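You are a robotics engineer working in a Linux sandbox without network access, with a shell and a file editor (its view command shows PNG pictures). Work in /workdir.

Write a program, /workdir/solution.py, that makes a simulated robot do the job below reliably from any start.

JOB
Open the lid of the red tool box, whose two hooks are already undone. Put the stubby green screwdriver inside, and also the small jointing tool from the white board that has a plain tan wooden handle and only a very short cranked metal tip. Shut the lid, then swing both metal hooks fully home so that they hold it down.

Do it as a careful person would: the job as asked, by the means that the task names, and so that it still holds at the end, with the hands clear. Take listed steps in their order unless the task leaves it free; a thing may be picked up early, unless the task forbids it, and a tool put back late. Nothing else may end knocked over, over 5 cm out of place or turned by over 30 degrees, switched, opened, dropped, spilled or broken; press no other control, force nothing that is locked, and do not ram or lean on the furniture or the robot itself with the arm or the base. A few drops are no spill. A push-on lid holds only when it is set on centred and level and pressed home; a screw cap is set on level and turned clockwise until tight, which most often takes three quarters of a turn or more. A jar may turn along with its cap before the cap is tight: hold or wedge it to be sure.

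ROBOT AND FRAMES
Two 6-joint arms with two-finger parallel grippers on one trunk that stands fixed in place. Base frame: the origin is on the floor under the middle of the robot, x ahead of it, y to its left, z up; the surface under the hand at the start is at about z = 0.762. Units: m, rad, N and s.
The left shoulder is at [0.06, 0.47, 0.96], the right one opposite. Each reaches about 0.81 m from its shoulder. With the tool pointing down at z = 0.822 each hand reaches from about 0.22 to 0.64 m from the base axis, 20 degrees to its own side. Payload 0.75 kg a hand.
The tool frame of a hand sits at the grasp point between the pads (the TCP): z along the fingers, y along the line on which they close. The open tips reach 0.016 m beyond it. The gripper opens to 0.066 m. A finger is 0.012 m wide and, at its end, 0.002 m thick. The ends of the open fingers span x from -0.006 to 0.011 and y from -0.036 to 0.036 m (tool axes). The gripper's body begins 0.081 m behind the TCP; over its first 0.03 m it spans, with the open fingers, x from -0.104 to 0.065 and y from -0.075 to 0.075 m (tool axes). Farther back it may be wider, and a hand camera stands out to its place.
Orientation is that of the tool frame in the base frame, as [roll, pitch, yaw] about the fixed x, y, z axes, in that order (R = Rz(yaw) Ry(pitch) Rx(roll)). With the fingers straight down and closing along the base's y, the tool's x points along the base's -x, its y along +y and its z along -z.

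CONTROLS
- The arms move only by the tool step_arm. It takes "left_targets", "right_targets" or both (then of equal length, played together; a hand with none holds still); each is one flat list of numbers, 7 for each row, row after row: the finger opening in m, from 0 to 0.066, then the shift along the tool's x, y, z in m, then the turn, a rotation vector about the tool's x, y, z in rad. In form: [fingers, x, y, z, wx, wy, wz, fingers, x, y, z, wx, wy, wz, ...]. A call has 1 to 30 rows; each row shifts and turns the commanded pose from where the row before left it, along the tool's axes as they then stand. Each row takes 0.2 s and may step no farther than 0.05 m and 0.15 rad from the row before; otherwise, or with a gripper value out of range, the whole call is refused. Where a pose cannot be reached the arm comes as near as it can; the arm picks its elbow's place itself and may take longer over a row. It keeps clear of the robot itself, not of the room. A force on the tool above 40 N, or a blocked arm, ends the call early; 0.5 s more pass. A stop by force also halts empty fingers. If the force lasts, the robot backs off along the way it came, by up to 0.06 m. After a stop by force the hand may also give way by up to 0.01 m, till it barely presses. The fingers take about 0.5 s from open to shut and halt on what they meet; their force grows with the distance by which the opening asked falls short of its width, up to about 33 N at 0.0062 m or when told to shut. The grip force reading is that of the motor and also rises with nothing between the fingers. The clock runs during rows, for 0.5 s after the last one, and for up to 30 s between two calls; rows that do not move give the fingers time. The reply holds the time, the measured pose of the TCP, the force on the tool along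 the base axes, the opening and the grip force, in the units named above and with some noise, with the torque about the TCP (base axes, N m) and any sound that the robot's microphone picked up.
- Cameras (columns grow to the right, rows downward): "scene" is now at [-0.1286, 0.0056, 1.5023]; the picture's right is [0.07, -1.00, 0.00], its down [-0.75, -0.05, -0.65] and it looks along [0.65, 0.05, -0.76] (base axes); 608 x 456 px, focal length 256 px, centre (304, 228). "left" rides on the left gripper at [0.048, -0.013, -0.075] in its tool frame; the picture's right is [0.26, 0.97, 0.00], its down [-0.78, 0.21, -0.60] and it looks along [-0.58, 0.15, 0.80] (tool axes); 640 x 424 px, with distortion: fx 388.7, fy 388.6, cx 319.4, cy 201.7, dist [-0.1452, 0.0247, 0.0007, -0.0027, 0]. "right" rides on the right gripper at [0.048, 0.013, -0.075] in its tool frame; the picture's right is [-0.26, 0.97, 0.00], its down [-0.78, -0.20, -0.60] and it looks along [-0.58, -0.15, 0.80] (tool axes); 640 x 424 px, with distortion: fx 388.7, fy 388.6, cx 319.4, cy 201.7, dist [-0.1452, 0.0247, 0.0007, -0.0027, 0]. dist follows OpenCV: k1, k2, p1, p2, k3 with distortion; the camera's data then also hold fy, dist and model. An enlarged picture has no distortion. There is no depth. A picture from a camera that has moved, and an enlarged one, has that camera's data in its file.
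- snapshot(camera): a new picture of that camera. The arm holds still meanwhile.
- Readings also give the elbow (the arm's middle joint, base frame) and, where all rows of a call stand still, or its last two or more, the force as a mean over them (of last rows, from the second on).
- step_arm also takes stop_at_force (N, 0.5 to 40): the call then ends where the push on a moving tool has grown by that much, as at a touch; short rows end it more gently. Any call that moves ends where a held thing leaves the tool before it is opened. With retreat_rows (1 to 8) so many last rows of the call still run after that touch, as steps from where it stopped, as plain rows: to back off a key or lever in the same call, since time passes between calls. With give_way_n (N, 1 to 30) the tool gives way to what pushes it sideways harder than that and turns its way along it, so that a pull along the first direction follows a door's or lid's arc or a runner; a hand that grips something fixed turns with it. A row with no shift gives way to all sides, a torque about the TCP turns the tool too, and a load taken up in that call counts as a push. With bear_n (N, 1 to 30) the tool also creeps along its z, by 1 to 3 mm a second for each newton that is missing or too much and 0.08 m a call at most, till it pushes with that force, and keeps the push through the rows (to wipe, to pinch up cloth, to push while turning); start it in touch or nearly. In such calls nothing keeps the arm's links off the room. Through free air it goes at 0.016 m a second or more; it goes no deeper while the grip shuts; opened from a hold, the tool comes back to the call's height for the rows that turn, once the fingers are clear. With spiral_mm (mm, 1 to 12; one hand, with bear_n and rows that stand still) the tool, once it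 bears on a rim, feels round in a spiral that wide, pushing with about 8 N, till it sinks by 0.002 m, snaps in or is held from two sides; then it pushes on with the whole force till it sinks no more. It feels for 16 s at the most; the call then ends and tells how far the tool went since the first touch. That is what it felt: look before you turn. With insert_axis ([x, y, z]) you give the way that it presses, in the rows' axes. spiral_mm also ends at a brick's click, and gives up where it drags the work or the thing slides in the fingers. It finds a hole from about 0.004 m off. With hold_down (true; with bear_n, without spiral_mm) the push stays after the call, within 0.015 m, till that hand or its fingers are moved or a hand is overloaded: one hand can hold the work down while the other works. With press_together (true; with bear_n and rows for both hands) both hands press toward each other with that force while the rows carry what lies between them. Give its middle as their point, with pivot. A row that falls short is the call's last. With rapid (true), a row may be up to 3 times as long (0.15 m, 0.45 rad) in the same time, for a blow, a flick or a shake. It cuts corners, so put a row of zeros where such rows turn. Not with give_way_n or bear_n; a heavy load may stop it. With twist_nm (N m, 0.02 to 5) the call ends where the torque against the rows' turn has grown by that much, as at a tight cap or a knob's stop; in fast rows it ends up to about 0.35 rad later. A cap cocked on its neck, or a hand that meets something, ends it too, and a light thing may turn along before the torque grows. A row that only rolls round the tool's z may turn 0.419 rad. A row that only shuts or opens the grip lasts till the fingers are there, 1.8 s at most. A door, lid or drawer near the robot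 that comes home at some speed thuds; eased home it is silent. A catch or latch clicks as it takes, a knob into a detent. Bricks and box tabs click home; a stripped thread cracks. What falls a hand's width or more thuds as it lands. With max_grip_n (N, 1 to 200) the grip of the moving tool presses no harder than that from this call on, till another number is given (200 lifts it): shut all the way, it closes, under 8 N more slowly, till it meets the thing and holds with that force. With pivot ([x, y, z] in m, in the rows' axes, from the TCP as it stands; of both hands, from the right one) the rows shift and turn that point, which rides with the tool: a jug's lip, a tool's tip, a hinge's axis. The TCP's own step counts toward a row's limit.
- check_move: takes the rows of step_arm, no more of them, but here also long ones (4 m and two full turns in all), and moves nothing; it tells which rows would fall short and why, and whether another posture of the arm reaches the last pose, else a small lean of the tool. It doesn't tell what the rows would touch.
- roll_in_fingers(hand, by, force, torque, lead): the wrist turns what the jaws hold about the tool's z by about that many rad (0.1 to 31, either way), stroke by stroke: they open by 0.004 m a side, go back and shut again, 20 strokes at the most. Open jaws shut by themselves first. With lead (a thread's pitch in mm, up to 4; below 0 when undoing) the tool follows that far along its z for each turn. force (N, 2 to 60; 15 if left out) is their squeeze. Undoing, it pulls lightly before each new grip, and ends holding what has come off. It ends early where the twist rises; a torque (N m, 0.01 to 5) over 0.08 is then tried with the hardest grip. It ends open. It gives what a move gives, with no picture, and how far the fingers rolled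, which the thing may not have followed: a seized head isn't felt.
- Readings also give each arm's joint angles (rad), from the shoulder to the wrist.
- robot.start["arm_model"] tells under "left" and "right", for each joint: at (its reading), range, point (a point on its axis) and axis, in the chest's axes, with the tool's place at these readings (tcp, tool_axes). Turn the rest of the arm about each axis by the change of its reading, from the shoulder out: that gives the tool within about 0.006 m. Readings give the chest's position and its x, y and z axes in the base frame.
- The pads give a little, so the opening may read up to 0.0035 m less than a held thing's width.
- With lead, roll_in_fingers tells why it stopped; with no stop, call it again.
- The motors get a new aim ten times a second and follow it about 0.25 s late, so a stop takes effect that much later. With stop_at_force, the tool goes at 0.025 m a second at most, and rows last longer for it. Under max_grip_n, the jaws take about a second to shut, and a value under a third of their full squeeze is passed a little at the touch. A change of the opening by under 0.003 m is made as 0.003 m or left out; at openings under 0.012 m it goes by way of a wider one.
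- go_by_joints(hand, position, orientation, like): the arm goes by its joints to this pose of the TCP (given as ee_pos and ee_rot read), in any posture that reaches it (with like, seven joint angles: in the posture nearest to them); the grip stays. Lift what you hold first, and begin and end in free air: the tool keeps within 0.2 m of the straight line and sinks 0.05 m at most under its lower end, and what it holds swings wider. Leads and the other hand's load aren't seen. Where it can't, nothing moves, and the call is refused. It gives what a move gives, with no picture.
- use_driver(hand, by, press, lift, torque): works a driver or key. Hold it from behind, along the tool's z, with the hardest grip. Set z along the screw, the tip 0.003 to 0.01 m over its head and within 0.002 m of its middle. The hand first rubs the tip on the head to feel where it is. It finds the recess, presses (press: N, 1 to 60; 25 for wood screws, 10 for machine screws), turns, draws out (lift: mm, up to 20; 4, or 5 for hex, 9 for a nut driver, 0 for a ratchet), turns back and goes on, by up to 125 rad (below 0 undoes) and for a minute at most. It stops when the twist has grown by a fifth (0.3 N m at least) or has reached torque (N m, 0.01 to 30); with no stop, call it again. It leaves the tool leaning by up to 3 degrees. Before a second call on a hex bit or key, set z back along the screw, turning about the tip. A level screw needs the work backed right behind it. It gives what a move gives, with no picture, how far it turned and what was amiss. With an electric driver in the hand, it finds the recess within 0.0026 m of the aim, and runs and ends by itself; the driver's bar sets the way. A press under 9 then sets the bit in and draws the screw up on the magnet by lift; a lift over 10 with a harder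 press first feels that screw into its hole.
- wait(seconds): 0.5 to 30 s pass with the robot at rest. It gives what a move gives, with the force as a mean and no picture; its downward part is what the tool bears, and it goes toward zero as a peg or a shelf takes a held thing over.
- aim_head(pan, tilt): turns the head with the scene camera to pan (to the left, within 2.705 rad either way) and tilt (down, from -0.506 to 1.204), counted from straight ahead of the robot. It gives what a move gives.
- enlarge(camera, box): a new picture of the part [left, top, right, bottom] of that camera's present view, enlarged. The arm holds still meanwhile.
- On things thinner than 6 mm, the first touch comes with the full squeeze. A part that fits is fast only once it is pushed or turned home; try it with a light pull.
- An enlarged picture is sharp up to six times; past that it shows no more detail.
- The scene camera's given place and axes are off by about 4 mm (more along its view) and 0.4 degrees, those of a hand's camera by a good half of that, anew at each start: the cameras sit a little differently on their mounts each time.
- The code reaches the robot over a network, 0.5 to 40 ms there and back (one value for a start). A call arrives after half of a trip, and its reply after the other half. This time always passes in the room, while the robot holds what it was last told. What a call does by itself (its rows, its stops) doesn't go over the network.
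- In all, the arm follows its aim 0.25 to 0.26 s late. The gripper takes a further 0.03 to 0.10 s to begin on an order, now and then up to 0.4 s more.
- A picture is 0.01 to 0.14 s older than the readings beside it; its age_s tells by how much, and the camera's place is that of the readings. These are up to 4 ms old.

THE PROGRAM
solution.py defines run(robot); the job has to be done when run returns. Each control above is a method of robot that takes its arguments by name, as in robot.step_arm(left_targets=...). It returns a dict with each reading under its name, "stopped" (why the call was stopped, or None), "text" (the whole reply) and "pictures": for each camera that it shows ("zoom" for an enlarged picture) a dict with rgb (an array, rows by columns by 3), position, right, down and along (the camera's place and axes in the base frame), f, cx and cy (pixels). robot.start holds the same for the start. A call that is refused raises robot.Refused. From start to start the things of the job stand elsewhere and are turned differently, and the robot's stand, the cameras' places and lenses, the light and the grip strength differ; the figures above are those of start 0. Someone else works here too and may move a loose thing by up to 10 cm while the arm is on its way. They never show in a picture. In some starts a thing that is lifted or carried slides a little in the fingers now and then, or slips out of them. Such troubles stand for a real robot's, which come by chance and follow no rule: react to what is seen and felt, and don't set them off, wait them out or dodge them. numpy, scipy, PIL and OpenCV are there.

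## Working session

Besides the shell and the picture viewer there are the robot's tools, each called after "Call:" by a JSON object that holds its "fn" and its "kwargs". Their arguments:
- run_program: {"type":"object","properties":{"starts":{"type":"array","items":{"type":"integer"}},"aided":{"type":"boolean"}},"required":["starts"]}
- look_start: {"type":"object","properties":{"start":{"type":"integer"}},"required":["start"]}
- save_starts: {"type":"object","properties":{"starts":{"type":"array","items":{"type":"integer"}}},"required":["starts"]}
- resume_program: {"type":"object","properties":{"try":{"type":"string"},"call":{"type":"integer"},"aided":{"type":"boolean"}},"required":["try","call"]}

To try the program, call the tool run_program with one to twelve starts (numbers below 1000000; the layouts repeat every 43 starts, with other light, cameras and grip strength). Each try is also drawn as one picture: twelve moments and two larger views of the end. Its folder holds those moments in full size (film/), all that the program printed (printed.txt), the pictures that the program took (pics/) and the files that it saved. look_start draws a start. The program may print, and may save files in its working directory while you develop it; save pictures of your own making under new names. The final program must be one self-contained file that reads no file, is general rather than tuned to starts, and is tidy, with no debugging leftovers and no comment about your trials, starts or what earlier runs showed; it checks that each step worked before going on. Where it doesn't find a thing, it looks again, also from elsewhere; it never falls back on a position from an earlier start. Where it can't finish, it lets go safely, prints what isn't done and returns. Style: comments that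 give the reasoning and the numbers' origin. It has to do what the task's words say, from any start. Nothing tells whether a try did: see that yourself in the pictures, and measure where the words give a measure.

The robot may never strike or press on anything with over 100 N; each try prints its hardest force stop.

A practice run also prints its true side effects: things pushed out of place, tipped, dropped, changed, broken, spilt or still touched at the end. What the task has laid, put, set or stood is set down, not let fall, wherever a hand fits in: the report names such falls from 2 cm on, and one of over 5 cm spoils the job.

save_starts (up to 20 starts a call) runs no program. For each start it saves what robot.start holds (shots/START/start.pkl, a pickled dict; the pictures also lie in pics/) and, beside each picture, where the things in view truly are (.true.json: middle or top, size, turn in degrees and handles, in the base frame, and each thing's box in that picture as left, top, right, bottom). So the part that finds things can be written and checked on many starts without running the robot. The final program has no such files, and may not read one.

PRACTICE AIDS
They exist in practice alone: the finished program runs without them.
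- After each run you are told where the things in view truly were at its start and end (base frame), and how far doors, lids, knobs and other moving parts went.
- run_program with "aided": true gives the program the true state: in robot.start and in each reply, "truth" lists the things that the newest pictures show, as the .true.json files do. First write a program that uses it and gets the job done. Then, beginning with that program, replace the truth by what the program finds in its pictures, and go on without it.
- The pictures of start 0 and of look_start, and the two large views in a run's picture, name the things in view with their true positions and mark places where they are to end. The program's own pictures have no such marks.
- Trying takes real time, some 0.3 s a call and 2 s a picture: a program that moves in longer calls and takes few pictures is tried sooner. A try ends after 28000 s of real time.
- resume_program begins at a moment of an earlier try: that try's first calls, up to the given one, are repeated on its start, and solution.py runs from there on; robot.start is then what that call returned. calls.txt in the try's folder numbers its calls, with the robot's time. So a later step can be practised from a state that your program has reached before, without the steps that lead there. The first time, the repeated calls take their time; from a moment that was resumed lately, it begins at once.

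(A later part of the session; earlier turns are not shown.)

```bash
cd /workdir; cat src/a_geom.py src/b_plans.py
```

```text
import itertools
from collections import namedtuple
from contextlib import suppress
from functools import partial

import cv2
import numpy as np
from scipy.interpolate import interp1d
from scipy.ndimage import maximum_filter1d
from scipy.spatial.transform import Rotation

# ---------------------------------------------------------------- measures (m, rad)
TABLE = 0.762                      # height of the bench top, as given
# The tool box in its own frame: origin under its middle, x toward the hooks, y along the
# hinge, z up.  Measured on enlarged pictures.
HALF_W, HALF_L = 0.095, 0.2
RIM, LID_TOP, WALL = 0.12, 0.162, 0.003
HINGE = np.array([-0.097, 0, RIM])
LID_OPEN = np.radians(105)         # the lid rests on its stop here
BAR_Z, BAR_HALF, BAR_R = 0.194, 0.06, 0.006            # the lid's handle
HOOK_Y, HOOK_Z = 0.11, 0.092       # the hooks' pivots; a hook stands upright when home
HOOK_UNDONE = np.radians(50)       # an undone hook rests on its stop here, leaning outward
PIN_Z = 0.139
# A hook's boss, arm, head and thumb tab, as corners in its frame (y points outward).
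HOOK_PARTS = np.array([[(2, -7, -7), (8, 16, 10)], [(2, 6, 10), (8, 16, 52)],
                       [(2, -8, 52), (8, 16, 64)], [(8, 8, 44), (26, 16, 64)]]) / 1000
TIN_R, TIN_TOP = 0.074, 0.923      # the paint tin
BOARD_TOP = 0.78                   # the white board

# The two tools, each in a frame at the middle of its handle with x toward the tip: the handle's
# radius and half length, its outline as (x, radius), the line of the metal as (x, y), and the
# pitch and roll at which the tool comes to rest.
Tool = namedtuple("Tool", "name radius half outline metal pitch roll overs")
SCREWDRIVER = Tool("screwdriver", 0.0168, 0.027,
                   ((-0.027, 0.004), (-0.0245, 0.012), (-0.019, 0.0175), (0, 0.017),
                    (0.008, 0.0155), (0.015, 0.0132), (0.022, 0.0135), (0.026, 0.0105)),
                   ((0.027, 0), (0.065, 0)), 0.06, 0, (0,))
JOINTER = Tool("jointer", 0.013, 0.06,
               ((-0.059, 0.002), (-0.058, 0.007), (-0.052, 0.0105), (-0.025, 0.0125), (0.01, 0.013),
                (0.045, 0.0115), (0.056, 0.009), (0.059, 0.003)),
               ((0.0605, 0), (0.0655, -0.056), (0.103, -0.0545)), 0, 0.19, (0, 1))
METAL_R = 0.0028
TOOLS = SCREWDRIVER, JOINTER

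# The arm's links, from the lengths between the axes in the robot's arm model.
UPPER, FORE, HAND, CRANK = 0.3058, 0.3, 0.2, 0.1959
OPEN = 0.066
TIP = np.array([0.003, 0, 0.016])  # the middle of the shut finger tips, in the tool frame
X, Y, Z = np.eye(3)
LEFT, RIGHT = -1, 1                # the arms mirror each other, so a side is also a sign
NAME = {LEFT: "left", RIGHT: "right"}


class Trouble(Exception):
    """A step that can't be finished."""


# ---------------------------------------------------------------- poses: 4x4, also in stacks
def unit(v):
    v = np.asarray(v, float)
    return v / np.linalg.norm(v, axis=-1, keepdims=True)


def shift(p):
    p = np.asarray(p, float)
    T = np.zeros(p.shape[:-1] + (4, 4)) + np.eye(4)
    T[..., :3, 3] = p
    return T


def turn(axis, angle):
    """Rotation about the x, y or z axis (0, 1, 2)."""
    angle = np.asarray(angle, float)
    T = np.zeros(angle.shape + (4, 4)) + np.eye(4)
    i, j = (axis + 1) % 3, (axis + 2) % 3
    T[..., i, i] = T[..., j, j] = np.cos(angle)
    T[..., j, i] = np.sin(angle)
    T[..., i, j] = -np.sin(angle)
    return T


def slide(axis, length):
    return shift(np.asarray(length, float)[..., None] * np.eye(3)[axis])


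def nudge(v):
    """Pose from a shift and a rotation vector."""
    T = shift(v[:3])
    T[:3, :3] = Rotation.from_rotvec(v[3:]).as_matrix()
    return T


def twist(T):
    """Shift and rotation vector of a pose."""
    return np.r_[T[:3, 3], Rotation.from_matrix(T[:3, :3]).as_rotvec()]


def inv(T):
    return np.linalg.inv(T)


def place(T, points):
    """Points (n, 3) of a frame, carried by its pose or stack of poses."""
    return np.asarray(points, float) @ np.swapaxes(T[..., :3, :3], -1, -2) + T[..., None, :3, 3]


def grid(*axes):
    """All combinations of the values, one array for each axis."""
    return [a.ravel() for a in np.meshgrid(*axes, indexing="ij")]


def degrees(first, last, step):
    return np.radians(np.arange(first, last + step / 2, step))


def on_bench(x, y, yaw, z=TABLE):
    return shift(np.stack(np.broadcast_arrays(x, y, z), -1)) @ turn(2, yaw)


def yaw_of(T):
    return np.arctan2(T[..., 1, 0], T[..., 0, 0])


def between(first, last, t):
    """The pose at the fraction t of the straight way from one pose to another."""
    return first @ nudge(t * twist(inv(first) @ last))


def apart(a, b):
    """Distance and angle between two poses."""
    v = twist(inv(a) @ b)
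    return np.linalg.norm(v[:3]), np.linalg.norm(v[3:])


DOWN = turn(1, np.pi)              # fingers straight down, closing along y


def lid_pose(angle):
    """Carries what belongs to the shut lid to this opening angle, in the box frame."""
    return shift(HINGE) @ turn(1, -np.asarray(angle)) @ shift(-HINGE)


def lying(tool, states):
    """Poses of a tool at rest, from (x, y, z, yaw, over): a cranked tip may lie to either side."""
    x, y, z, yaw, over = np.moveaxis(states, -1, 0)
    roll = np.where(over, np.pi - tool.roll, tool.roll)
    return on_bench(x, y, yaw, z) @ turn(1, tool.pitch) @ turn(0, roll)


def hook_pose(end, angle):
    """Frame of the hook at the box's +y or -y end: z along its arm, x out of the face."""
    return shift([HALF_W, end * HOOK_Y, HOOK_Z]) @ turn(0, -end * np.asarray(angle))


# ---------------------------------------------------------------- the arms' kinematics
def shoulder(side):
    return np.array([0.06, -0.47 * side, 0.96])


def links(side, q):
    """Poses of the elbow, the wrist and the tool for joint angles (..., 6)."""
    q = np.moveaxis(np.asarray(q, float), -1, 0)
    elbow = shift(shoulder(side)) @ turn(2, side * q[0]) @ turn(1, q[1] + CRANK) @ slide(2, UPPER)
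    wrist = elbow @ turn(1, q[2] - CRANK) @ slide(2, FORE)
    tool = wrist @ turn(2, side * q[3]) @ turn(1, q[4]) @ turn(2, side * q[5]) @ slide(2, HAND)
    return elbow, wrist, tool


def tool_pose(side, q):
    return links(side, q)[2]


def joints(side, T):
    """Joint angles (elbow up, wrist bent forward) for tool poses, and the reach to spare.

    The reach to spare is in metres; what the joints have left to their limits is counted
    in at 0.12 m a radian.  Below zero a pose is not used: a stretched arm reads its own
    friction as a large force, and a straight wrist turns wildly.
    """
    v = T[..., :3, 3] - HAND * T[..., :3, 2] - shoulder(side)
    far = np.linalg.norm(v, axis=-1)
    d = np.clip(far, 0.05, UPPER + FORE - 1e-6)
    heading = np.arctan2(v[..., 1], v[..., 0])
    lean = (np.arctan2(np.hypot(v[..., 0], v[..., 1]), v[..., 2])
            - np.arccos((UPPER ** 2 + d ** 2 - FORE ** 2) / (2 * UPPER * d)))
    bend = np.arccos((d ** 2 - UPPER ** 2 - FORE ** 2) / (2 * UPPER * FORE))
    M = turn(1, -lean - bend) @ turn(2, -heading) @ T
    q = np.stack([side * heading, lean - CRANK, bend + CRANK,
                  side * np.arctan2(M[..., 1, 2], M[..., 0, 2]),
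                  np.arccos(np.clip(M[..., 2, 2], -1, 1)),
                  side * np.arctan2(M[..., 2, 1], -M[..., 2, 0])], -1)
    room = np.minimum(q - [-1.5, -1.3, -1, -2.3, 0.2, -2.93], [2.3, 1.17, 2.85, 2.3, 2.1, 2.93] - q)
    return q, np.minimum(0.587 - far, 0.12 * room.min(-1))


# ---------------------------------------------------------------- keeping clear
def finger_size(z):
    """Thickness and x span of a finger at tool z: a pyramid, as the pictures show it."""
    back = np.minimum(0.016 - z, 0.058)
    return 0.002 + 0.46 * back, -0.003 - 0.32 * back, 0.009 + 0.36 * back


def hand_balls(opening):
    """The gripper as balls (x, y, z, radius), the body's with 4 mm to spare."""
    balls = []
    for z in (0.015, 0.009, 0.001, -0.009, -0.021, -0.035, -0.05, -0.068):
        thick, x0, x1 = finger_size(z)
        r = thick / 2
        balls += [(x, s * (opening / 2 + r), z, r)
                  for x in np.linspace(x0 + 0.8 * r, x1 - 0.8 * r, 3) for s in (-1, 1)]
    balls += [(x, y, -0.097, 0.021)                                   # the rail
              for x in (-0.026, 0, 0.026) for y in np.linspace(-0.064, 0.064, 7)]
    balls += [(0.05, y, -0.08, 0.02) for y in (-0.012, 0.012)]        # the hand camera
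    balls += [(x, y, z, 0.022)                                        # the bracket opposite
              for x, z in ((-0.05, -0.115), (-0.07, -0.115), (-0.092, -0.1))
              for y in (-0.01, 0.01)]
    balls += [(0, 0, z, 0.043) for z in (-0.14, -0.17, -0.2)]         # the wrist
    return np.array(balls)


def arm_balls(side, q, opening, load=None):
    """Centres (..., n, 3) and radii (n) of balls that cover an arm and what it holds."""
    elbow, wrist, tool = links(side, q)
    hand = hand_balls(opening) if load is None else np.r_[hand_balls(opening), load]
    along = np.outer(np.linspace(0, -0.26, 7), Z)
    centres = [place(tool, hand[:, :3]), place(wrist, along), place(elbow, along[:5])]
    return (np.concatenate(centres, -2),
            np.r_[hand[:, 3], [0.047] * 7, 0.068, [0.055] * 4])


def tool_balls(tool, pose):
    """A tool that lies at this pose, as balls."""
    along = np.linspace(-1, 1, 5) * (tool.half - 0.7 * tool.radius)
    balls = [(x, 0, 0, tool.radius) for x in along]
    for a, b in zip(tool.metal, tool.metal[1:]):
        balls += [(x, y, 0, 0.005) for x, y in np.linspace(a, b, 4)]
    balls = np.array(balls)
    return np.c_[place(pose, balls[:, :3]), balls[:, 3]]


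def block(T, low, high, weight=1):
    """A solid cuboid between two corners in the frame T.

    A gap to it counts weight times, for things that the fingers are meant to come close to.
    """
    low, high = np.asarray(low, float), np.asarray(high, float)
    return inv(T @ shift((low + high) / 2)), np.abs(high - low) / 2, weight


def tool_solid(tool, pose):
    balls = tool_balls(tool, np.eye(4))
    return block(pose, (balls[:, :3] - balls[:, 3:]).min(0), (balls[:, :3] + balls[:, 3:]).max(0))


def tray(T, z0, z1):
    """Four walls of the box's outline between two heights."""
    w, l = HALF_W, HALF_L
    return ([block(T, (s * w, -l, z0), (s * (w - WALL), l, z1)) for s in (-1, 1)]
            + [block(T, (-w, s * l, z0), (w, s * (l - WALL), z1)) for s in (-1, 1)])


def box_solids(box, angle, handle=True, hooks=True):
    """The box with its lid at this angle; the part to be worked on can be left out."""
    lid = box @ lid_pose(angle)
    if angle < 0.1:
        solids = [block(box, (-HALF_W, -HALF_L, 0), (HALF_W, HALF_L, LID_TOP))]
    else:
        solids = tray(box, 0, RIM) + tray(lid, RIM, LID_TOP)
        solids.append(block(lid, (-HALF_W, -HALF_L, LID_TOP - WALL), (HALF_W, HALF_L, LID_TOP)))
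    if handle:
        solids.append(block(lid, (-BAR_R, -BAR_HALF - BAR_R, LID_TOP),
                            (BAR_R, BAR_HALF + BAR_R, BAR_Z + BAR_R)))
    for end in (-1, 1):
        solids.append(block(lid @ shift([HALF_W, end * HOOK_Y, PIN_Z]),
                            (0, -0.004, -0.004), (0.012, 0.004, 0.004)))
        if hooks:
            solids.append(block(box, (HALF_W, end * 0.095, 0.075),
                                (HALF_W + 0.026, end * 0.175, RIM + 0.025)))
    return solids


def slab(top, weight=1):
    """Everything in front of the robot up to this height."""
    return block(np.eye(4), (0, -2, 0), (2, 2, top), weight)


def tin_solids(tin, weight=1):
    """The tin as an eight-sided pillar, a little wider for the ears of its bail."""
    return [block(shift([*tin, 0]) @ turn(2, a), (-TIN_R - 0.004, -0.033, 0),
                  (TIN_R + 0.004, 0.033, TIN_TOP), weight) for a in degrees(0, 135, 45)]


# The robot's own deck and the mast of its head.
BODY = [block(np.eye(4), (-1, -0.6, 0), (0.185, 0.6, 0.84)),
        block(np.eye(4), (-1, -0.25, 0), (0, 0.25, 2))]


def arm_solids(side, q):
    """An arm as an obstacle for the other one."""
    elbow, wrist, tool = links(side, q)
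    return [block(tool, (-0.025, -0.05, -0.08), (0.03, 0.05, 0.016)),
            block(tool, (-0.115, -0.085, -0.135), (0.075, 0.085, -0.06)),
            block(tool, (-0.045, -0.045, -0.24), (0.045, 0.045, -0.12)),
            block(wrist, (-0.05, -0.05, -FORE), (0.05, 0.05, 0.04)),
            block(elbow, (-0.06, -0.06, -UPPER), (0.06, 0.06, 0.06))]


def clearance(centres, radii, solids):
    """The narrowest gap between each set of balls and the solids; below zero they meet."""
    gap = np.full(centres.shape[:-2], 1.0)
    flat = centres.reshape(-1, 3).T
    for into, half, weight in solids:
        d = np.abs(into[:3, :3] @ flat + into[:3, 3:]) - half[:, None]
        away = np.sqrt((np.maximum(d, 0) ** 2).sum(0)) + np.minimum(d.max(0), 0)
        gap = np.minimum(gap, weight * (away.reshape(centres.shape[:-1]) - radii).min(-1))
    return gap


Plan = namedtuple("Plan", "merit side opening path")


def best_plans(paths, cost, openings, scenes, sides=(LEFT, RIGHT), load=None, count=1):
    """The best of many tool paths (n, steps, 4, 4), for any of the arms named.

    openings and scenes hold the finger opening and the solids for each step.  A path's merit
    is in metres: its narrowest gap, counted up to 12 mm, and a third of its reach to spare,
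    counted up to 30 mm, less its cost.  Paths are checked in the order of the merit that they
    could have at best, so most never need it.
    """
    plans = []
    for side in sides:
        q, spare = joints(side, paths)
        spare = spare.min(1)
        smooth = np.abs(np.diff(q, axis=1)).max((1, 2), initial=0) < 1.0
        base = np.minimum(np.minimum(spare, 0.03) / 3, spare) - cost
        order = np.argsort(-base)
        order = order[(smooth & (spare > -0.01))[order]]
        for first in range(0, len(order), 100):
            bar = plans[-1].merit if len(plans) == count else -1
            batch = order[first:first + 100]
            gap = np.full(len(batch), 0.012)
            if base[batch[0]] + gap[0] <= bar:
                break
            for step in range(len(scenes)):
                balls = arm_balls(side, q[batch, step], openings[step], load)
                gap = np.minimum(gap, clearance(*balls, scenes[step]))
                alive = (gap > 0.001) & (gap + base[batch] > bar)
                batch, gap = batch[alive], gap[alive]
            plans += [Plan(g + base[i], side, openings[0], paths[i]) for i, g in zip(batch, gap)]
            plans = sorted(plans, key=lambda plan: -plan.merit)[:count]
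    return plans


def best_plan(*args, **named):
    return next(iter(best_plans(*args, **named)), None)


def merit(plan):
    return plan.merit if plan else -1


def chain(*parts):
    """Joins poses (n, 4, 4) and paths (n, steps, 4, 4) into paths."""
    return np.concatenate([p if p.ndim == 4 else p[:, None] for p in parts], 1)


# ---------------------------------------------------------------- ways to do each step
# Each planner lays out a family of hand paths and lets best_plan choose.  The small costs
# prefer upright, central holds where reach and clearance leave the choice.
FLIPS = (0, np.pi)
BAR_OPENING = 0.04                 # leaves 14 mm on either side of the handle's bar
HOOK_OPENING = 0.05                # keeps the idle finger clear of the hook and its pin
RELAY = np.radians(27)             # lid angle at which a finger fits well under its edge


def plan_handle(box, room, first, last, sides):
    """Hold the lid's handle while the lid goes from one angle to another.

    The round bar rolls between the pads, so the hand need not turn as far as the lid does.
    The path: standing off, the swing, standing off.
    """
    lean, pitch0, pitch1, flip, along = grid(degrees(-50, 50, 10), degrees(-40, 40, 10),
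                                             degrees(-30, 50, 10), FLIPS, (-0.025, 0, 0.025))
    along = along * (1 + 0.5 * (along * lean < -0.005))    # tips that lean inward miss the posts
    t = np.linspace(0, 1, 3 + int(abs(last - first) / 0.3))
    angles = first + t * (last - first)
    pitch = pitch0[:, None] + t * (pitch1 - pitch0)[:, None]
    swing = (box @ lid_pose(angles) @ shift(BAR_Z * Z) @ slide(1, along)[:, None] @ turn(1, pitch)
             @ (turn(0, lean) @ DOWN @ turn(2, flip + np.pi / 2) @ slide(2, 0.002))[:, None])
    off = slide(2, -0.07)
    cost = 0.002 * np.abs(pitch1 - pitch0) + 0.002 * (pitch0 ** 2 + pitch1 ** 2 + lean ** 2)
    openings = [BAR_OPENING] * 2 + [2 * BAR_R] * (len(t) - 2) + [BAR_OPENING] * 2
    scenes = [room + box_solids(box, a, handle=False) for a in np.r_[first, angles, last]]
    return best_plan(chain(swing[:, 0] @ off, swing, swing[:, -1] @ off),
                     cost + 0.02 * np.abs(along), openings, scenes, sides)


def plan_fork(box, room, holder, side):
    """Carry the lid between RELAY and wide open with the open fingers astride its front wall.

    holder is the other arm, which has the lid's handle at the lower end of this swing.
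    The path: standing off, the swing upward, standing off.  The swing's second pose is 12 mm
    higher than its first, where the lower finger just bears the lid.
    """
    lean, lag0, lag1, flip, along = grid(
        degrees(-50, 50, 10), degrees(-10, 30, 10), degrees(10, 55, 15), FLIPS,
        (-0.165, -0.14, -0.075, -0.04, 0, 0.04, 0.075, 0.14, 0.165))
    t = np.r_[0, 0.045, np.linspace(0, 1, 7)[1:]]
    angles = RELAY + t * (LID_OPEN - RELAY)
    lag = lag0[:, None] + t * (lag1 - lag0)[:, None]
    swing = (box @ lid_pose(angles) @ shift([HALF_W, 0, (RIM + LID_TOP) / 2])
             @ slide(1, along)[:, None] @ turn(1, lag + np.pi / 2)
             @ (turn(0, lean) @ DOWN @ turn(2, flip + np.pi / 2) @ slide(2, 0.02))[:, None])
    off = slide(2, -0.07)
    scenes = [room + box_solids(box, a) for a in np.r_[RELAY, angles, LID_OPEN]]
    scenes[:3] = [solids + holder for solids in scenes[:3]]
    return best_plan(chain(swing[:, 0] @ off, swing, swing[:, -1] @ off),
                     0.002 * (lag0 ** 2 + lag1 ** 2 + lean ** 2), [OPEN] * 10, scenes, [side])


def plan_lid(box, room):
    """Plans for the handle and, where one hand can't follow it all the way, for the fork."""
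    alone = plan_handle(box, room, 0, LID_OPEN, (LEFT, RIGHT))
    options = [(merit(alone), alone, None)]
    for side in (LEFT, RIGHT) if merit(alone) < 0.008 else ():
        handle = plan_handle(box, room, 0, RELAY, [side])
        if handle:
            holder = arm_solids(side, joints(side, handle.path[-2])[0])
            fork = plan_fork(box, room, holder, -side)
            options.append((min(merit(handle), merit(fork)), handle, fork))
    return max(options, key=lambda option: option[0])


def plan_hook(box, room, end):
    """Push a hook's tab along its arc with one finger tip, from undone to home.

    The path: standing off, a finger's width outside the tab, the arc.  The solid tab is kept
    12 mm ahead of the tip throughout, so that no other part of the hand meets it much sooner.
    """
    lean, tilt, roll, finger, proud = grid(degrees(-30, 80, 10), degrees(-30, 50, 8),
                                           degrees(0, 340, 20), (-1, 1), (0.018, 0.022))
    angles = np.linspace(HOOK_UNDONE + 0.25, 0, 5)
    tips = place(hook_pose(end, angles), [[0, end * 0.016, 0.052]])[:, 0]
    hand = turn(0, -end * lean) @ turn(1, tilt) @ DOWN @ turn(2, roll)
    arc = (box @ shift(tips) @ (slide(0, proud) @ hand
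                                @ shift(-TIP - np.outer(finger, Y) * HOOK_OPENING / 2))[:, None])
    # The tip pushes best with its end or its flat pad; either should face along the arc,
    # most of all at the start, where the arc climbs steeply.
    way = hook_pose(end, np.array([HOOK_UNDONE, 0]))[:, :3, 1] * -end
    facing = np.hypot(np.maximum(hand[:, :3, 2] @ way.T, 0),
                      np.maximum(-finger[:, None] * hand[:, :3, 1] @ way.T, 0))
    cost = 0.02 * (1 - facing.min(1)) + 0.5 * (proud - 0.018) + 0.002 * lean ** 2
    low, high = HOOK_PARTS[3] * [1, end, 1]
    fixed = room + box_solids(box, 0, hooks=False)
    scenes = [fixed + [block(box @ hook_pose(end, a), low, high)]
              for a in np.r_[HOOK_UNDONE, np.minimum(angles - 0.23, HOOK_UNDONE)]]
    return best_plan(chain(arc[:, 0] @ slide(2, -0.07), arc), cost, [HOOK_OPENING] * 6, scenes)


def plan_picks(tool, pose, room, site=0):
    """Ways to take a lying tool by its handle, the best one for each lean of each hand.

    The finger tips go a few millimetres past the handle's axis, if possible at the site wished
    (-1 to 1 along the handle).  They open 11 mm a side: enough for the aim's error, and narrow
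    enough for tools that lie beside.  Close to a wall they open less, so that the hand can lean
    away from it without one finger digging into the ground.
    The path: standing off with the camera on the tool, above it, at it, lifted.
    """
    pose = on_bench(*pose[:2, 3], yaw_of(pose), pose[2, 3])
    under = block(pose, (-0.07, -0.07, -0.2), (0.07, 0.07, -tool.radius), 3)
    plans = []
    for gap, rolls, dips in ((0.011, degrees(-14, 14, 7), tool.radius - np.array([0.005, 0.008])),
                             (0.006, degrees(-32, 32, 8), [0.004])):
        skew, roll, along, dip = grid(degrees(-20, 20, 10), rolls,
                                      np.array([-0.5, -0.2, 0, 0.2, 0.5]) * tool.half, dips)
        for side, pitch, flip in itertools.product(NAME, degrees(-60, 60, 10), FLIPS):
            hold = (pose @ slide(0, along) @ turn(2, skew) @ turn(0, roll) @ slide(2, -dip)
                    @ turn(1, pitch) @ DOWN @ turn(2, flip) @ shift(-TIP))
            over = slide(2, 0.04) @ hold
            cost = (0.004 * pitch ** 2 + 0.015 * roll ** 2 + 0.03 * skew ** 2 + max(dips) - dip
                    + 0.1 * np.abs(along - site * tool.half) * (1 + 2 * abs(site)) + (0.011 - gap))
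            paths = chain(over @ shift([0.02, 0, -0.05]), over, hold, slide(2, 0.07) @ hold)
            plans += best_plans(paths, cost, [2 * (tool.radius + gap)] * 4, [room + [under]] * 4,
                                [side])
        if max(map(merit, plans), default=-1) > 0.005:
            break
    return sorted(plans, key=merit, reverse=True)


def grasp_of(pose, hand):
    """The hand's pose in the tool's frame, once the closing pads have squared the tool up."""
    held = inv(pose) @ hand
    skew = np.arctan(-held[0, 1] / held[1, 1])
    along = place(held, [TIP])[0, 0]
    return slide(0, along) @ turn(2, -skew) @ slide(0, -along) @ held


def plan_put(tool, grasp, box, room, side):
    """Lay a tool on the floor of the open box; grasp is the hand's pose in the tool's frame.

    The path runs from the floor up to above the rim.
    """
    # Where the hand can't lean as it did at the pick, the tool is set down on one end, with
    # its middle at most 2 cm higher than it will lie.
    slants = np.array([0, -0.5, 0.5, -1, 1]) * 0.024 / (tool.half + 0.016)
    x, y, yaw, slant, roll, aslant = grid(
        np.linspace(-0.04, 0.04, 5), np.linspace(-0.14, 0.14, 11), degrees(0, 345, 15),
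        slants, degrees(-12, 12, 12), (0, 0.6))
    rest = lying(tool, np.array([0, 0, 0, 0, grasp[2, 2] > 0]))
    closing = (rest @ grasp)[:3, 1]        # roll counts from where this line is level
    laid = turn(2, yaw) @ turn(1, slant) @ turn(0, roll - np.arctan(closing[2] / closing[1])) @ rest
    balls = tool_balls(tool, np.eye(4))
    height = WALL + 0.002 - (place(laid, balls[:, :3])[..., 2] - balls[:, 3]).min(1)
    down = box @ shift(np.c_[x, y, height]) @ laid @ grasp
    way = Z - aslant[:, None] * down[:, :3, 2] * [1, 1, 0]
    cost = 0.3 * (height - WALL - 0.002 - tool.radius) + 0.01 * (slant ** 2 + roll ** 2)
    solids = [slab(TABLE, 3)] + room + box_solids(box, LID_OPEN)
    return best_plan(chain(*(shift(up * way) @ down for up in (0, 0.05, 0.1, 0.15))),
                     cost + 0.002 * aslant + 0.005 * np.abs(y), [2 * tool.radius + 0.018] * 4,
                     [solids] * 4, [side], tool_balls(tool, inv(grasp)))


def plan_stow(tool, pose, box, room, site=0, enough=0.012):
    """The merit of the best pick that also lets the hand lay the tool in the box, and that pick.

    What a pick would lack even with no box there is not counted against the box's place.
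    """
    excused = 0.012 - min(max(map(merit, plan_picks(tool, pose, room, site)), default=0), 0.012)
    best, failed = (-1, None), []
    for pick in plan_picks(tool, pose, room + box_solids(box, LID_OPEN), site):
        if best[0] >= min(pick.merit + excused, enough):
            break
        if any(pick.side == other.side and apart(pick.path[2], other.path[2])[1] < 0.4
               for other in failed):
            continue
        put = plan_put(tool, grasp_of(pose, pick.path[2]), box, room, pick.side)
        if put:
            best = max(best, (min(pick.merit + excused, put.merit), pick), key=lambda b: b[0])
        else:
            failed.append(pick)
    return best


def plan_slide(first, last, lid, room):
    """Slide the box from one pose to another, squeezed between the shut hands' tips.

    Returns a plan for each end.  The path: standing off, the way with the box, standing off.
    """
    boxes = np.array([between(first, last, t) for t in np.linspace(0, 1, 4)])
    scenes = [room + box_solids(box, lid) for box in boxes[[0, 0, 1, 2, 3, 3]]]
    lean, swing, roll, height = grid(degrees(15, 75, 10), degrees(-60, 60, 15),
                                     degrees(0, 270, 90), (0.1,) if lid else (0.1, 0.135))
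    options = []
    for across in (0, -0.035, 0.035, -0.065, 0.065):     # the tips have to face each other
        plans = {}
        for end in (-1, 1):
            tips = np.c_[0 * lean + across, 0 * lean + end * (HALF_L + 0.012), height]
            hand = (shift(tips) @ turn(2, swing) @ turn(0, -end * lean) @ DOWN @ turn(2, roll)
                    @ shift(-TIP))
            way = boxes @ hand[:, None]
            off = shift([0, 0, 0.04]) @ way @ slide(2, -0.02)
            cost = 0.004 * ((lean - 1.0) ** 2 + swing ** 2) + 0.03 * abs(across)
            side = LEFT if end * first[1, 1] > 0 else RIGHT
            plans[end] = best_plan(chain(off[:, 0], way, off[:, -1]), cost, [0] * 6, scenes, [side])
        options.append((min(map(merit, plans.values())), plans))
    return max(options, key=lambda option: option[0])


def plan_view(target, distance, wish, side, mount, near, solids):
    """Put a hand's camera so that it sees the target, if possible along the direction wished.

    mount is the camera's pose on the hand; near are joint angles not to stray far from.
    """
    heading, tilt, roll, farther = grid(degrees(0, 340, 20), degrees(5, 65, 10),
                                        degrees(0, 340, 20), (1, 1.25))
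    camera = (shift(target) @ turn(2, heading) @ turn(1, np.pi - tilt) @ turn(2, roll)
              @ slide(2, -distance * farther))
    sight = camera[:, :3, 2]
    hand = camera @ turn(0, 0.15) @ inv(mount)     # low in the picture the fingers are wider apart
    cost = (0.05 * (1 - sight @ unit(wish)) + 0.01 * (farther - 1)
            + 0.001 * ((joints(side, hand)[0] - near) ** 2).sum(1))
    cost += hidden(np.asarray(target) + 0.02 * Z, camera[:, :3, 3], solids) * 0.05
    padded = [(into, half + 0.015, weight) for into, half, weight in solids]
    return best_plan(hand[:, None], cost, [OPEN], [padded], [side])


def plan_travel(side, start, goal, opening, solids, load=None):
    """Joint angles along a free way between two postures, or None.

    Tries the straight way, then ever wider detours, mostly upward.  The way keeps 25 mm clear,
    less near an end that is itself closer to something.
    """
    random = np.random.default_rng(0)
    ends = clearance(*arm_balls(side, np.array([start, goal]), opening, load), solids)
    for size in np.linspace(0, 1, 400):
        t = np.array([random.choice([0, 0.3]), random.choice([0.7, 1])])
        detour = random.normal([0, -0.6, 0.1, 0, 0, 0], [0.4, 0.4, 0.5, 0.5, 0.4, 0.3], (2, 6))
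        corners = np.array([start, *(start + np.outer(t, goal - start) + size * detour), goal])
        check, spare = joints(side, tool_pose(side, corners[1:3]))
        if size and (spare.min() < 0 or not np.allclose(check, corners[1:3], atol=1e-4)):
            continue
        way = np.concatenate([np.linspace(a, b, 2 + int(np.abs(b - a).max() / 0.04))
                              for a, b in zip(corners, corners[1:])])
        tips = tool_pose(side, way)[:, :3, 3]
        wanted = np.min([end - 0.002 + 0.15 * np.linalg.norm(tips - tips[k], axis=1)
                         for end, k in zip(ends, (0, -1))], 0)
        if (clearance(*arm_balls(side, way, opening, load), solids) > np.minimum(wanted, 0.025)).all():
            return way
    return None
```

```bash
cd /workdir; cat src/c_sight.py src/d_arm.py
```

```text
# ---------------------------------------------------------------- pictures
HEAD = 0                           # the scene camera, beside LEFT and RIGHT


class Picture:
    """A picture with its lens, its camera's given pose and the best estimate of the true one."""

    def __init__(self, data, camera, motors):
        self.rgb, self.camera, self.motors = data["rgb"], camera, motors
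        self.given = shift(data["position"])
        axes = np.array([data["right"], data["down"], data["along"]]).T
        self.given[:3, :3] = Rotation.from_matrix(axes).as_matrix()
        self.pose = self.given
        self.focal = np.array([data["f"], data.get("fy", data["f"])])
        self.centre = np.array([data["cx"], data["cy"]]) - 0.5
        self.dist = np.array(data.get("dist", np.zeros(5)), float)
        # The square root evens out contrast between the lamps' glare and the shadows.
        self.tone = cv2.GaussianBlur(np.sqrt(self.rgb.astype(np.float32) + 4), (0, 0), 1.0)
        self.free = np.ones(self.rgb.shape[:2], np.float32)

    @property
    def eye(self):
        return self.pose[:3, 3]

    def pixels(self, points, pose=None):
        pose = self.pose if pose is None else pose
        d = (points - pose[:3, 3]) @ pose[:3, :3]
        depth = np.maximum(d[..., 2], 1e-4)
        x, y = d[..., 0] / depth, d[..., 1] / depth
        k1, k2, p1, p2 = self.dist[:4]
        r = np.minimum(x * x + y * y, 2)           # the lens model holds only near the picture
        k = 1 + r * (k1 + r * k2)
        tangential = np.minimum(r, 1) < 1
        uv = np.stack([x * k + tangential * (2 * p1 * x * y + p2 * (r + 2 * x * x)),
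                       y * k + tangential * (2 * p2 * x * y + p1 * (r + 2 * y * y))], -1)
        return np.clip(uv * self.focal + self.centre, -1e4, 1e4)

    def rays(self, uv):
        """Unit lines of sight through pixels (n, 2)."""
        flat = cv2.undistortPoints(((uv - self.centre) / self.focal)[:, None], np.eye(3), self.dist)
        return unit(np.c_[flat[:, 0], np.ones(len(uv))]) @ self.pose[:3, :3].T

    def mask(self, centres, radii):
        """Marks what these balls cover, with a margin that grows with their distance."""
        height, width = self.free.shape
        u, v = np.meshgrid(np.arange(1.5, width, 4), np.arange(1.5, height, 4))
        far = np.linalg.norm(centres - self.eye, axis=1)
        radii = radii + 0.002 + 0.015 * far
        ahead = far > radii + 0.012                # the camera itself sits within some
        cosines = self.rays(np.c_[u.ravel(), v.ravel()]) @ unit(centres - self.eye)[ahead].T
        covered = (cosines > np.sqrt(1 - (radii / far)[ahead] ** 2)).any(1).reshape(u.shape)
        self.free = cv2.resize(np.float32(~covered), (width, height))

    def shows(self, points):
        return sample(self.free, self.pixels(points)) > 0.99

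    def from_above(self, middle, radius, pixel):
        """What a camera in the same place would see of a level square if it looked straight down."""
        steps = np.arange(-radius, radius, pixel)
        x, y = np.meshgrid(middle[0] + steps, middle[1] - steps)
        uv = self.pixels(np.stack([x, y, 0 * x + middle[2]], -1))
        blur = 0.4 * pixel * self.focal[0] / np.linalg.norm(middle - self.eye)
        top = Picture(dict(rgb=sample(cv2.GaussianBlur(self.rgb, (0, 0), blur), uv),
                           position=self.eye, right=X, down=-Y, along=-Z,
                           f=(self.eye[2] - middle[2]) / pixel,
                           cx=(self.eye[0] - x[0, 0]) / pixel + 0.5,
                           cy=(y[0, 0] - self.eye[1]) / pixel + 0.5), self.camera, self.motors)
        top.free = cv2.erode(sample(self.free, uv), np.ones((3, 3)))
        return top

    def normals(self, points, ways):
        """Pixels of points on edges, and the directions across those edges in the picture."""
        uv = self.pixels(points)
        along = unit(self.pixels(points + 1e-4 * ways) - uv + 1e-12)
        return uv, along[..., ::-1] * [1, -1]

    def edge_maps(self, slack):
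        """Edge strength, 0 to 1, across each of 12 directions, within slack pixels."""
        gx, gy = (cv2.Sobel(self.tone, -1, *d) / 4 for d in ((1, 0), (0, 1)))
        maps = []
        for a in degrees(0, 165, 15):
            c, s = np.float32([np.cos(a), np.sin(a)])
            across = np.linalg.norm(gx * c + gy * s, axis=2)
            across = np.maximum(across - np.linalg.norm(gy * c - gx * s, axis=2), 0)
            strength = np.where(self.free > 0.99, across / (across + 1), 0.15)
            maps.append(cv2.dilate(strength, np.ones((2 * slack + 1,) * 2, np.uint8)))
        return np.array(maps)

    def edge_strength(self, maps, points, ways):
        uv, normal = self.normals(points, ways)
        u, v = np.moveaxis(np.rint(uv).astype(int), -1, 0)
        inside = (u >= 0) & (v >= 0) & (u < maps.shape[2]) & (v < maps.shape[1])
        return np.where(inside, maps[direction_bins(normal), v * inside, u * inside], 0.15)

    def redness(self):
        """Red over green: the box's paint keeps this under the blue lamp as under the orange."""
        red, green = self.tone[..., 0] ** 2, self.tone[..., 1] ** 2
        return (red - green) / (red + green + 20)


def direction_bins(normals):
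    return np.rint(np.arctan2(normals[..., 1], normals[..., 0]) * 12 / np.pi).astype(int) % 12


def sample(image, uv, outside=0):
    """The image's values at pixels (..., 2)."""
    flat = np.float32(uv).reshape(-1, 2)
    padded = np.resize(flat, (len(flat) // 1000 + 1, 1000, 2))
    values = cv2.remap(image, padded, None, cv2.INTER_LINEAR, borderValue=(outside,) * 4)
    return values.reshape(-1, *image.shape[2:])[:len(flat)].reshape(uv.shape[:-1] + image.shape[2:])


def hidden(eye, points, solids):
    """Whether a solid stands between the eye and each point."""
    result = np.zeros(len(points), bool)
    for into, half, _ in solids:
        start = into[:3, :3] @ eye + into[:3, 3]
        way = place(into, points) - start + 1e-12
        near, far = np.sort([(-half - start) / way, (half - start) / way], 0)
        result |= (near.max(1) < np.minimum(far.min(1), 0.99)) & (far.min(1) > 0)
    return result


def cuboid_edges(T, low, high, eye, step, radius=0.0):
    """Points on the edges of a cuboid that face the eye, and those edges' directions."""
    eye = place(inv(T), [eye])[0]
    low, high = np.minimum(low, high), np.maximum(low, high)
    points, ways = [], []
    for a, sb, sc in itertools.product(range(3), (-1, 1), (-1, 1)):
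        way, faces = np.eye(3)[a], np.eye(3)[[(a + 1) % 3, (a + 2) % 3]] * [[sb], [sc]]
        out = faces.sum(0)
        corner = np.where(out > 0, high, low) * np.abs(out)
        facing = faces @ (eye - corner) > 0
        if facing.any():
            # A rounded edge shows its middle between two faces, else where sight grazes it.
            bulge = unit(out if facing.all() else np.cross(way, eye - corner))
            bulge *= np.sign(bulge @ out)
            t = np.arange(low[a] + 2 * radius + step / 2, high[a] - 2 * radius, step)
            points.append(corner + radius * (bulge - out) + np.outer(t, way))
            ways.append(np.tile(way, (len(t), 1)))
    return place(T, np.concatenate(points)), np.concatenate(ways) @ T[:3, :3].T


def box_parts(box, angle):
    """The box as one cuboid, or as two with its lid open."""
    w, l = HALF_W, HALF_L
    if angle == 0:
        return [(box, (-w, -l, 0), (w, l, LID_TOP))]
    return [(box, (-w, -l, 0), (w, l, RIM)),
            (box @ lid_pose(angle), (-w, -l, RIM), (w, l, LID_TOP))]


def box_edges(box, angle, eye, step, others=()):
    parts = box_parts(box, angle)
    edges = []
    for part in parts:
        points, ways = cuboid_edges(*part, eye, step, 0.004)
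        seen = ~hidden(eye, points, [block(*p) for p in parts if p is not part] + list(others))
        edges.append(np.c_[points, ways][seen])
    return np.hsplit(np.concatenate(edges), 2)


def box_scores(picture, maps, angle, box, moves):
    """How well the picture fits the box when that is shifted by each of these moves (n, 3).

    Its edges should be edges in the picture, with red inside them.
    """
    red = np.clip(picture.redness(), 0, 0.35) * picture.free + 0.1 * (1 - picture.free)
    points, ways = box_edges(box, angle, picture.eye, 0.025)
    lattice = np.array(grid((0.12, 0.88), np.linspace(0.04, 0.96, 7), (0.12, 0.88))).T
    inside = np.concatenate([place(T, low + lattice * np.subtract(high, low))
                             for T, low, high in box_parts(box, angle)])
    return (picture.edge_strength(maps, points + moves[:, None], ways).mean(1)
            + 1.5 * sample(red, picture.pixels(inside + moves[:, None])).mean(1))


def search_box(picture, angle):
    """The best match for the box anywhere within reach, as (score, x, y, yaw)."""

    def best(maps, x, y, yaw, moves):
        scores = box_scores(picture, maps, angle, on_bench(x, y, yaw), moves)
        return scores.max(), *((x, y) + moves[scores.argmax(), :2]), yaw

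    scale = picture.focal[0] / 256
    coarse, fine = picture.edge_maps(round(2 * scale)), picture.edge_maps(round(0.7 * scale))
    far = np.array(grid(np.arange(-0.14, 0.26, 0.014), np.arange(-0.45, 0.45, 0.014), [0])).T
    near = np.array(grid(*[np.linspace(-0.02, 0.02, 11)] * 2, [0])).T
    found = sorted(best(coarse, 0.4, 0, yaw, far) for yaw in degrees(-90, 266 if angle else 86, 4))
    return max(best(fine, x, y, yaw + by, near)
               for _, x, y, yaw in found[-6:] for by in degrees(-3, 3, 1.5))


def lid_seen(picture, box):
    """Whether the picture fits the box better with its lid shut or wide open: that angle."""
    maps = picture.edge_maps(4)
    near = np.array(grid(*[np.linspace(-0.02, 0.02, 9)] * 2, [0])).T
    scores = [box_scores(picture, maps, angle, box, near).max() for angle in (0, LID_OPEN)]
    note("lid", np.round(scores, 2))
    return LID_OPEN * np.argmax(scores)


def hook_scores(picture, box, end):
    """How well the picture's edges fit a hook at each whole degree from -10 to 90."""
    maps = picture.edge_maps(1)
    scores = []
    for angle in degrees(-10, 90, 1):
        T = box @ hook_pose(end, angle)
        edges = [cuboid_edges(T, low, high, picture.eye, 0.002)
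                 for low, high in HOOK_PARTS * [1, end, 1]]
        points, ways = (np.concatenate(e) for e in zip(*edges))
        scores.append(picture.edge_strength(maps, points, ways).mean())
    return np.array(scores)


# ---------------------------------------------------------------- what is truly where
class Estimate:
    """A Kalman filter for the box's pose and for the errors of the cameras and the arms.

    The hands lie some degrees from where their motors say.  An offset on each joint accounts
    for that, and every picture of the box, whose shape is known, tells something about them.
    """
    BOX = slice(0, 3)
    MOUNT = {HEAD: slice(3, 9), LEFT: slice(9, 15), RIGHT: slice(15, 21)}
    JOINTS = {LEFT: slice(21, 27), RIGHT: slice(27, 33)}

    def __init__(self):
        self.x = np.zeros(33)
        head = [0.004, 0.004, 0.006] + [0.007] * 3
        hand = [0.002] * 3 + [0.004] * 3
        offsets = [0.014, 0.008, 0.012, 0.035, 0.028, 0.028]       # the wrist's are the larger
        self.P = np.diag(np.r_[1, 1, 1, head, hand, hand, offsets, offsets] ** 2)
        self.random = np.random.default_rng(0)

    @property
    def box(self):
        return on_bench(*self.x[self.BOX])

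    def offsets(self, side):
        return self.x[self.JOINTS[side]]

    def set_box(self, box, spread):
        self.x[self.BOX] = *box[:2, 3], yaw_of(box)
        self.P[self.BOX] = self.P[:, self.BOX] = 0
        self.loosen_box(spread)

    def loosen_box(self, spread):
        """The box may have slid by about so much, at its middle and at its ends."""
        self.P[self.BOX, self.BOX] += np.diag([spread, spread, spread / HALF_L]) ** 2

    def camera(self, picture, x=None):
        x, side = self.x if x is None else x, picture.camera
        pose = picture.given @ nudge(x[self.MOUNT[side]])
        if side == HEAD:
            return pose
        true = tool_pose(side, picture.motors + x[self.JOINTS[side]])
        return true @ inv(tool_pose(side, picture.motors)) @ pose

    def learn(self, picture, angle, others):
        """Fits the box's edges in a picture and takes that in.  Tells whether they fitted."""
        if picture.camera != HEAD:         # the offsets drift a little with posture and load
            joints_ = self.JOINTS[picture.camera]
            self.P[joints_, joints_] += 0.002 ** 2 * np.eye(6)

        def seen_from(x):
            return inv(on_bench(*x[self.BOX])) @ self.camera(picture, x)

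        back = inv(seen_from(self.x))
        H = np.array([twist(seen_from(self.x + d) @ back) for d in 1e-6 * np.eye(33)]).T / 1e-6
        S = H @ self.P @ H.T + np.diag([0.0005] * 3 + [0.001] * 3) ** 2
        fit = self.fit(picture, angle, others, S)
        if fit:
            gain = self.P @ H.T @ inv(S)
            self.x += gain @ fit[0]
            self.P -= gain @ (S - fit[1]) @ gain.T
        picture.pose = self.camera(picture)
        return bool(fit)

    def fit(self, picture, angle, others, S):
        """The camera's shift and turn in the box's frame, and their covariance, from prior S."""
        box, given, root = self.box, self.camera(picture), np.linalg.cholesky(S)

        def posed(z):                      # z counts in standard deviations
            return box @ nudge(root @ z) @ inv(box) @ given

        z = np.zeros(6)
        for reach in (None, 10, 4, 3):
            picture.pose = posed(z)
            step = 4 * max(np.linalg.norm(picture.eye - box[:3, 3]) - 0.1, 0.15) / picture.focal[0]
            points, ways = box_edges(box, angle, picture.eye, step, others)
            shown = picture.shows(points)
            if shown.sum() < 30:
                return None
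            points, ways = points[shown], ways[shown]
            uv, normal = picture.normals(points, ways)
            J = np.array([((picture.pixels(points, posed(z + d)) - uv) * normal).sum(1)
                          for d in 1e-3 * np.eye(6)]).T / 1e-3
            span = reach or int(np.clip(3 * np.linalg.norm(J, axis=1).max(), 8, 80))
            strength = edge_profiles(picture, uv, normal, span)
            if reach is None:
                z = self.search(strength, J, span)
                continue
            # The strongest edge near each point, to a fraction of a pixel.
            at = np.argmax(strength - 0.1 * np.linspace(-1, 1, 2 * span + 1) ** 2, 1)
            rows, inner = np.arange(len(at)), np.clip(at, 1, 2 * span - 1)
            a, b, c = (strength[rows, inner + k] for k in (-1, 0, 1))
            good = (at == inner) & (b > 0.35)
            off = inner - span + np.clip(0.5 * (a - c) / (a - 2 * b + c - 1e-9), -1, 1)
            change = np.zeros(6)
            for scale in np.geomspace(span / 2, 1, 8):
                agree = good / (1 + ((off - J @ change) / scale) ** 2) ** 2
                # Neighbouring points err alike, so each counts as if it were 3 px uncertain.
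                A = J.T @ (agree[:, None] * J) / 9 + np.eye(6)
                change = np.linalg.solve(A, J.T @ (agree * off) / 9 - z)
            z = z + change
        self.support = (agree > 0.3).mean(), len(agree), np.linalg.norm(z)
        if (agree > 0.3).mean() < 0.4 or np.linalg.norm(z) > 7:
            return None
        return root @ z, root @ inv(A) @ root.T

    def search(self, strength, J, span):
        """Random search, narrowing in rounds, for the pose that puts most points on edges."""
        poses = self.random.normal(size=(8000, 6)) * 1.2
        for width, spread in ((9, 0.3), (7, 0.2), (5, 0.1), (3, 0.05), (3, 0.03), (1, 0)):
            table = np.pad(maximum_filter1d(strength, width, axis=1), ((0, 0), (1, 1)),
                           constant_values=0.25)
            at = np.clip(np.rint(poses @ J.T).astype(int) + span + 1, 0, 2 * span + 2)
            score = table[np.arange(len(J)), at].sum(1) - (poses ** 2).sum(1)
            best = poses[np.argsort(-score)[:40]]
            poses = np.r_[best, np.repeat(best, 60, 0) + self.random.normal(size=(2400, 6)) * spread]
        return best[0]


def edge_profiles(picture, uv, normal, span):
    """Edge strength, 0 to 1, at each pixel within span across the given edge points."""
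    line = uv[:, None] + normal[:, None] * np.arange(-span - 1, span + 2)[:, None]
    along = normal[:, None, ::-1] * [2, -2]
    tone = sum(sample(picture.tone, line + k * along) for k in (-1, 0, 1)) / 3
    contrast = np.linalg.norm(tone[:, 2:] - tone[:, :-2], axis=2)
    free = sample(picture.free, line) > 0.99
    return np.where(free[:, 2:] & free[:, :-2], contrast / (contrast + 1), 0.25)


# ---------------------------------------------------------------- moving the arms
FAST, SLOW = 0.028, 0.008          # metres a row: through free air, and near or at things


class Halted(Trouble):
    """The robot ended a move early."""


class Arm:
    """One arm, moved in true joint angles.

    A soft joint with friction comes to rest short of its command, and lower.  So the command
    leads the wanted angle by that much, on whichever side the joint last moved to.
    """

    def __init__(self, side, estimate, start):
        self.side, self.name, self.estimate = side, NAME[side], estimate
        self.opening, self.load = OPEN, None
        self.pulling = np.zeros(6)         # -1 to 1: where in its play each joint's command lies
        self.read(start)
        self.planned = self.motors         # what the present command should give in free air
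        self.mount = inv(self.pose) @ Picture(start["pictures"][self.name], side, None).given

    def read(self, reply):
        T = shift(reply[self.name + "_ee_pos"])
        T[:3, :3] = Rotation.from_euler("xyz", reply[self.name + "_ee_rot"]).as_matrix()
        self.motors = joints(self.side, T)[0]
        self.width = reply[self.name + "_grip_width"]

    @property
    def q(self):
        return self.motors + self.estimate.offsets(self.side)

    @property
    def pose(self):
        return tool_pose(self.side, self.q)

    def command(self):
        """The commanded pose.  Play and sag were measured on free moves in many postures."""
        heading = turn(2, -self.side * self.planned[0]) @ shift(-shoulder(self.side))
        lever = np.dot([1 / 2, 1 / 3, 1 / 6], [(heading @ T)[0, 3]      # of the arm's weight
                                                for T in links(self.side, self.planned)])
        play = np.array([0.0033, 0.010 + 0.026 * abs(lever), 0.0075, 0.0032, 0.0044, 0.0033])
        sag = np.array([0, 0.068 * lever, 0.0055, 0, 0, 0])
        return tool_pose(self.side, self.planned + play * self.pulling - sag)

    def rows(self, way):
        """Rows for step_arm that lead through these motor angles."""
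        rows = []
        for motors in way:
            before = self.command()
            turned = np.clip((motors - self.planned) / 0.001, -0.7, 0.7)
            self.pulling, self.planned = np.clip(self.pulling + turned, -1, 1), motors
            rows += [self.opening, *twist(inv(before) @ self.command())]
        return [float(value) for value in rows]

    def along(self, poses):
        """True joint angles along straight lines from where the hand is meant to be."""
        first = tool_pose(self.side, self.planned + self.estimate.offsets(self.side))
        poses = [first, *np.reshape(poses, (-1, 4, 4))]
        line = [between(a, b, t) for a, b in zip(poses, poses[1:]) for t in np.linspace(0, 1, 6)]
        return joints(self.side, np.array(line))[0]


class Arms(dict):
    """Both arms by side, and the moves that they make alone or together."""

    def __init__(self, robot, estimate):
        super().__init__({side: Arm(side, estimate, robot.start) for side in NAME})
        self.robot = robot

    def call(self, rows, **options):
        try:
            reply = self.robot.step_arm(**{NAME[side] + "_targets": rows[side] for side in rows},
                                        **options)
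        except self.robot.Refused as refusal:
            raise Trouble(f"a move was refused: {refusal}") from refusal
        for arm in self.values():
            arm.read(reply)
        if reply["stopped"]:
            for side in rows:
                self[side].planned, self[side].pulling = self[side].motors, np.zeros(6)
            raise Halted(str(reply["stopped"]))

    def play(self, ways, pace, pressing=False, ease=0):
        """Moves arms along their true joint angles, in step, at about this pace.

        Afterward a hand's lag is taken to last, so that the next move makes up for it, unless
        the hand is pressing on something.  The last bit, as long as ease, goes at a quarter pace.
        """
        ways = {side: np.r_[[self[side].planned], way - self[side].estimate.offsets(side)]
                for side, way in ways.items()}
        effort = 0
        for side, way in ways.items():
            poses = tool_pose(side, way)
            steps = np.array([apart(a, b) for a, b in zip(poses, poses[1:])])
            effort = np.maximum(effort, np.c_[steps, np.abs(np.diff(way, axis=0))].dot(
                np.diag([1] + [0.25] * 7)).max(1))
        done = np.r_[0, np.cumsum(effort + 1e-9)]
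        done += 3 * np.maximum(done - max(done[-1] - ease, 0), 0)
        marks = np.linspace(0, done[-1], max(4, 2 + int(done[-1] / pace)))[1:]
        for part in np.array_split(marks, 1 + len(marks) // 30):
            self.call({side: self[side].rows(interp1d(done, way, axis=0)(part))
                       for side, way in ways.items()})
        for side in () if pressing else ways:
            self[side].planned = self[side].motors

    def move(self, side, poses, pace=SLOW, pressing=False, ease=0):
        self.play({side: self[side].along(poses)}, pace, pressing, ease)

    def follow(self, side, path, pace=SLOW, ease=0):
        """Goes along a path from where the hand has got to on it."""
        nearest = np.linalg.norm(path[:, :3, 3] - self[side].pose[:3, 3], axis=1).argmin()
        self.move(side, path[min(nearest + 1, len(path) - 1):], pace, ease=ease)

    def settle(self, side, pose, within=0.002):
        """Goes to a pose nearby, and corrects what is left.  Returns the distance left."""
        for _ in range(3):
            self.move(side, pose)
            left = apart(self[side].pose, pose)[0]
            if left < within or left > 0.012:      # that far off, something is in the way
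                break
        return left

    def lower(self, side, poses, pace=SLOW):
        """Goes down along poses.  A hand that comes to rest on something sooner eases off there."""
        arm, pose = self[side], poses[-1]
        self.move(side, poses, pace, pressing=True, ease=0.008)
        short = arm.pose[2, 3] - pose[2, 3]
        note("lower", ((arm.pose[:3, 3] - pose[:3, 3]) * 1000).round(1))
        if short > 0.003:
            self.move(side, slide(2, short) @ pose)
        elif apart(arm.pose, pose)[0] > 0.002:
            arm.planned = arm.motors
            self.move(side, pose)

    def grip(self, side, opening, force=200):
        self[side].opening = opening
        self.call({side: [opening, 0, 0, 0, 0, 0, 0]}, max_grip_n=force)
        return self[side].width

    def open(self, side, opening):
        if self[side].opening != opening:
            self.grip(side, opening)
```

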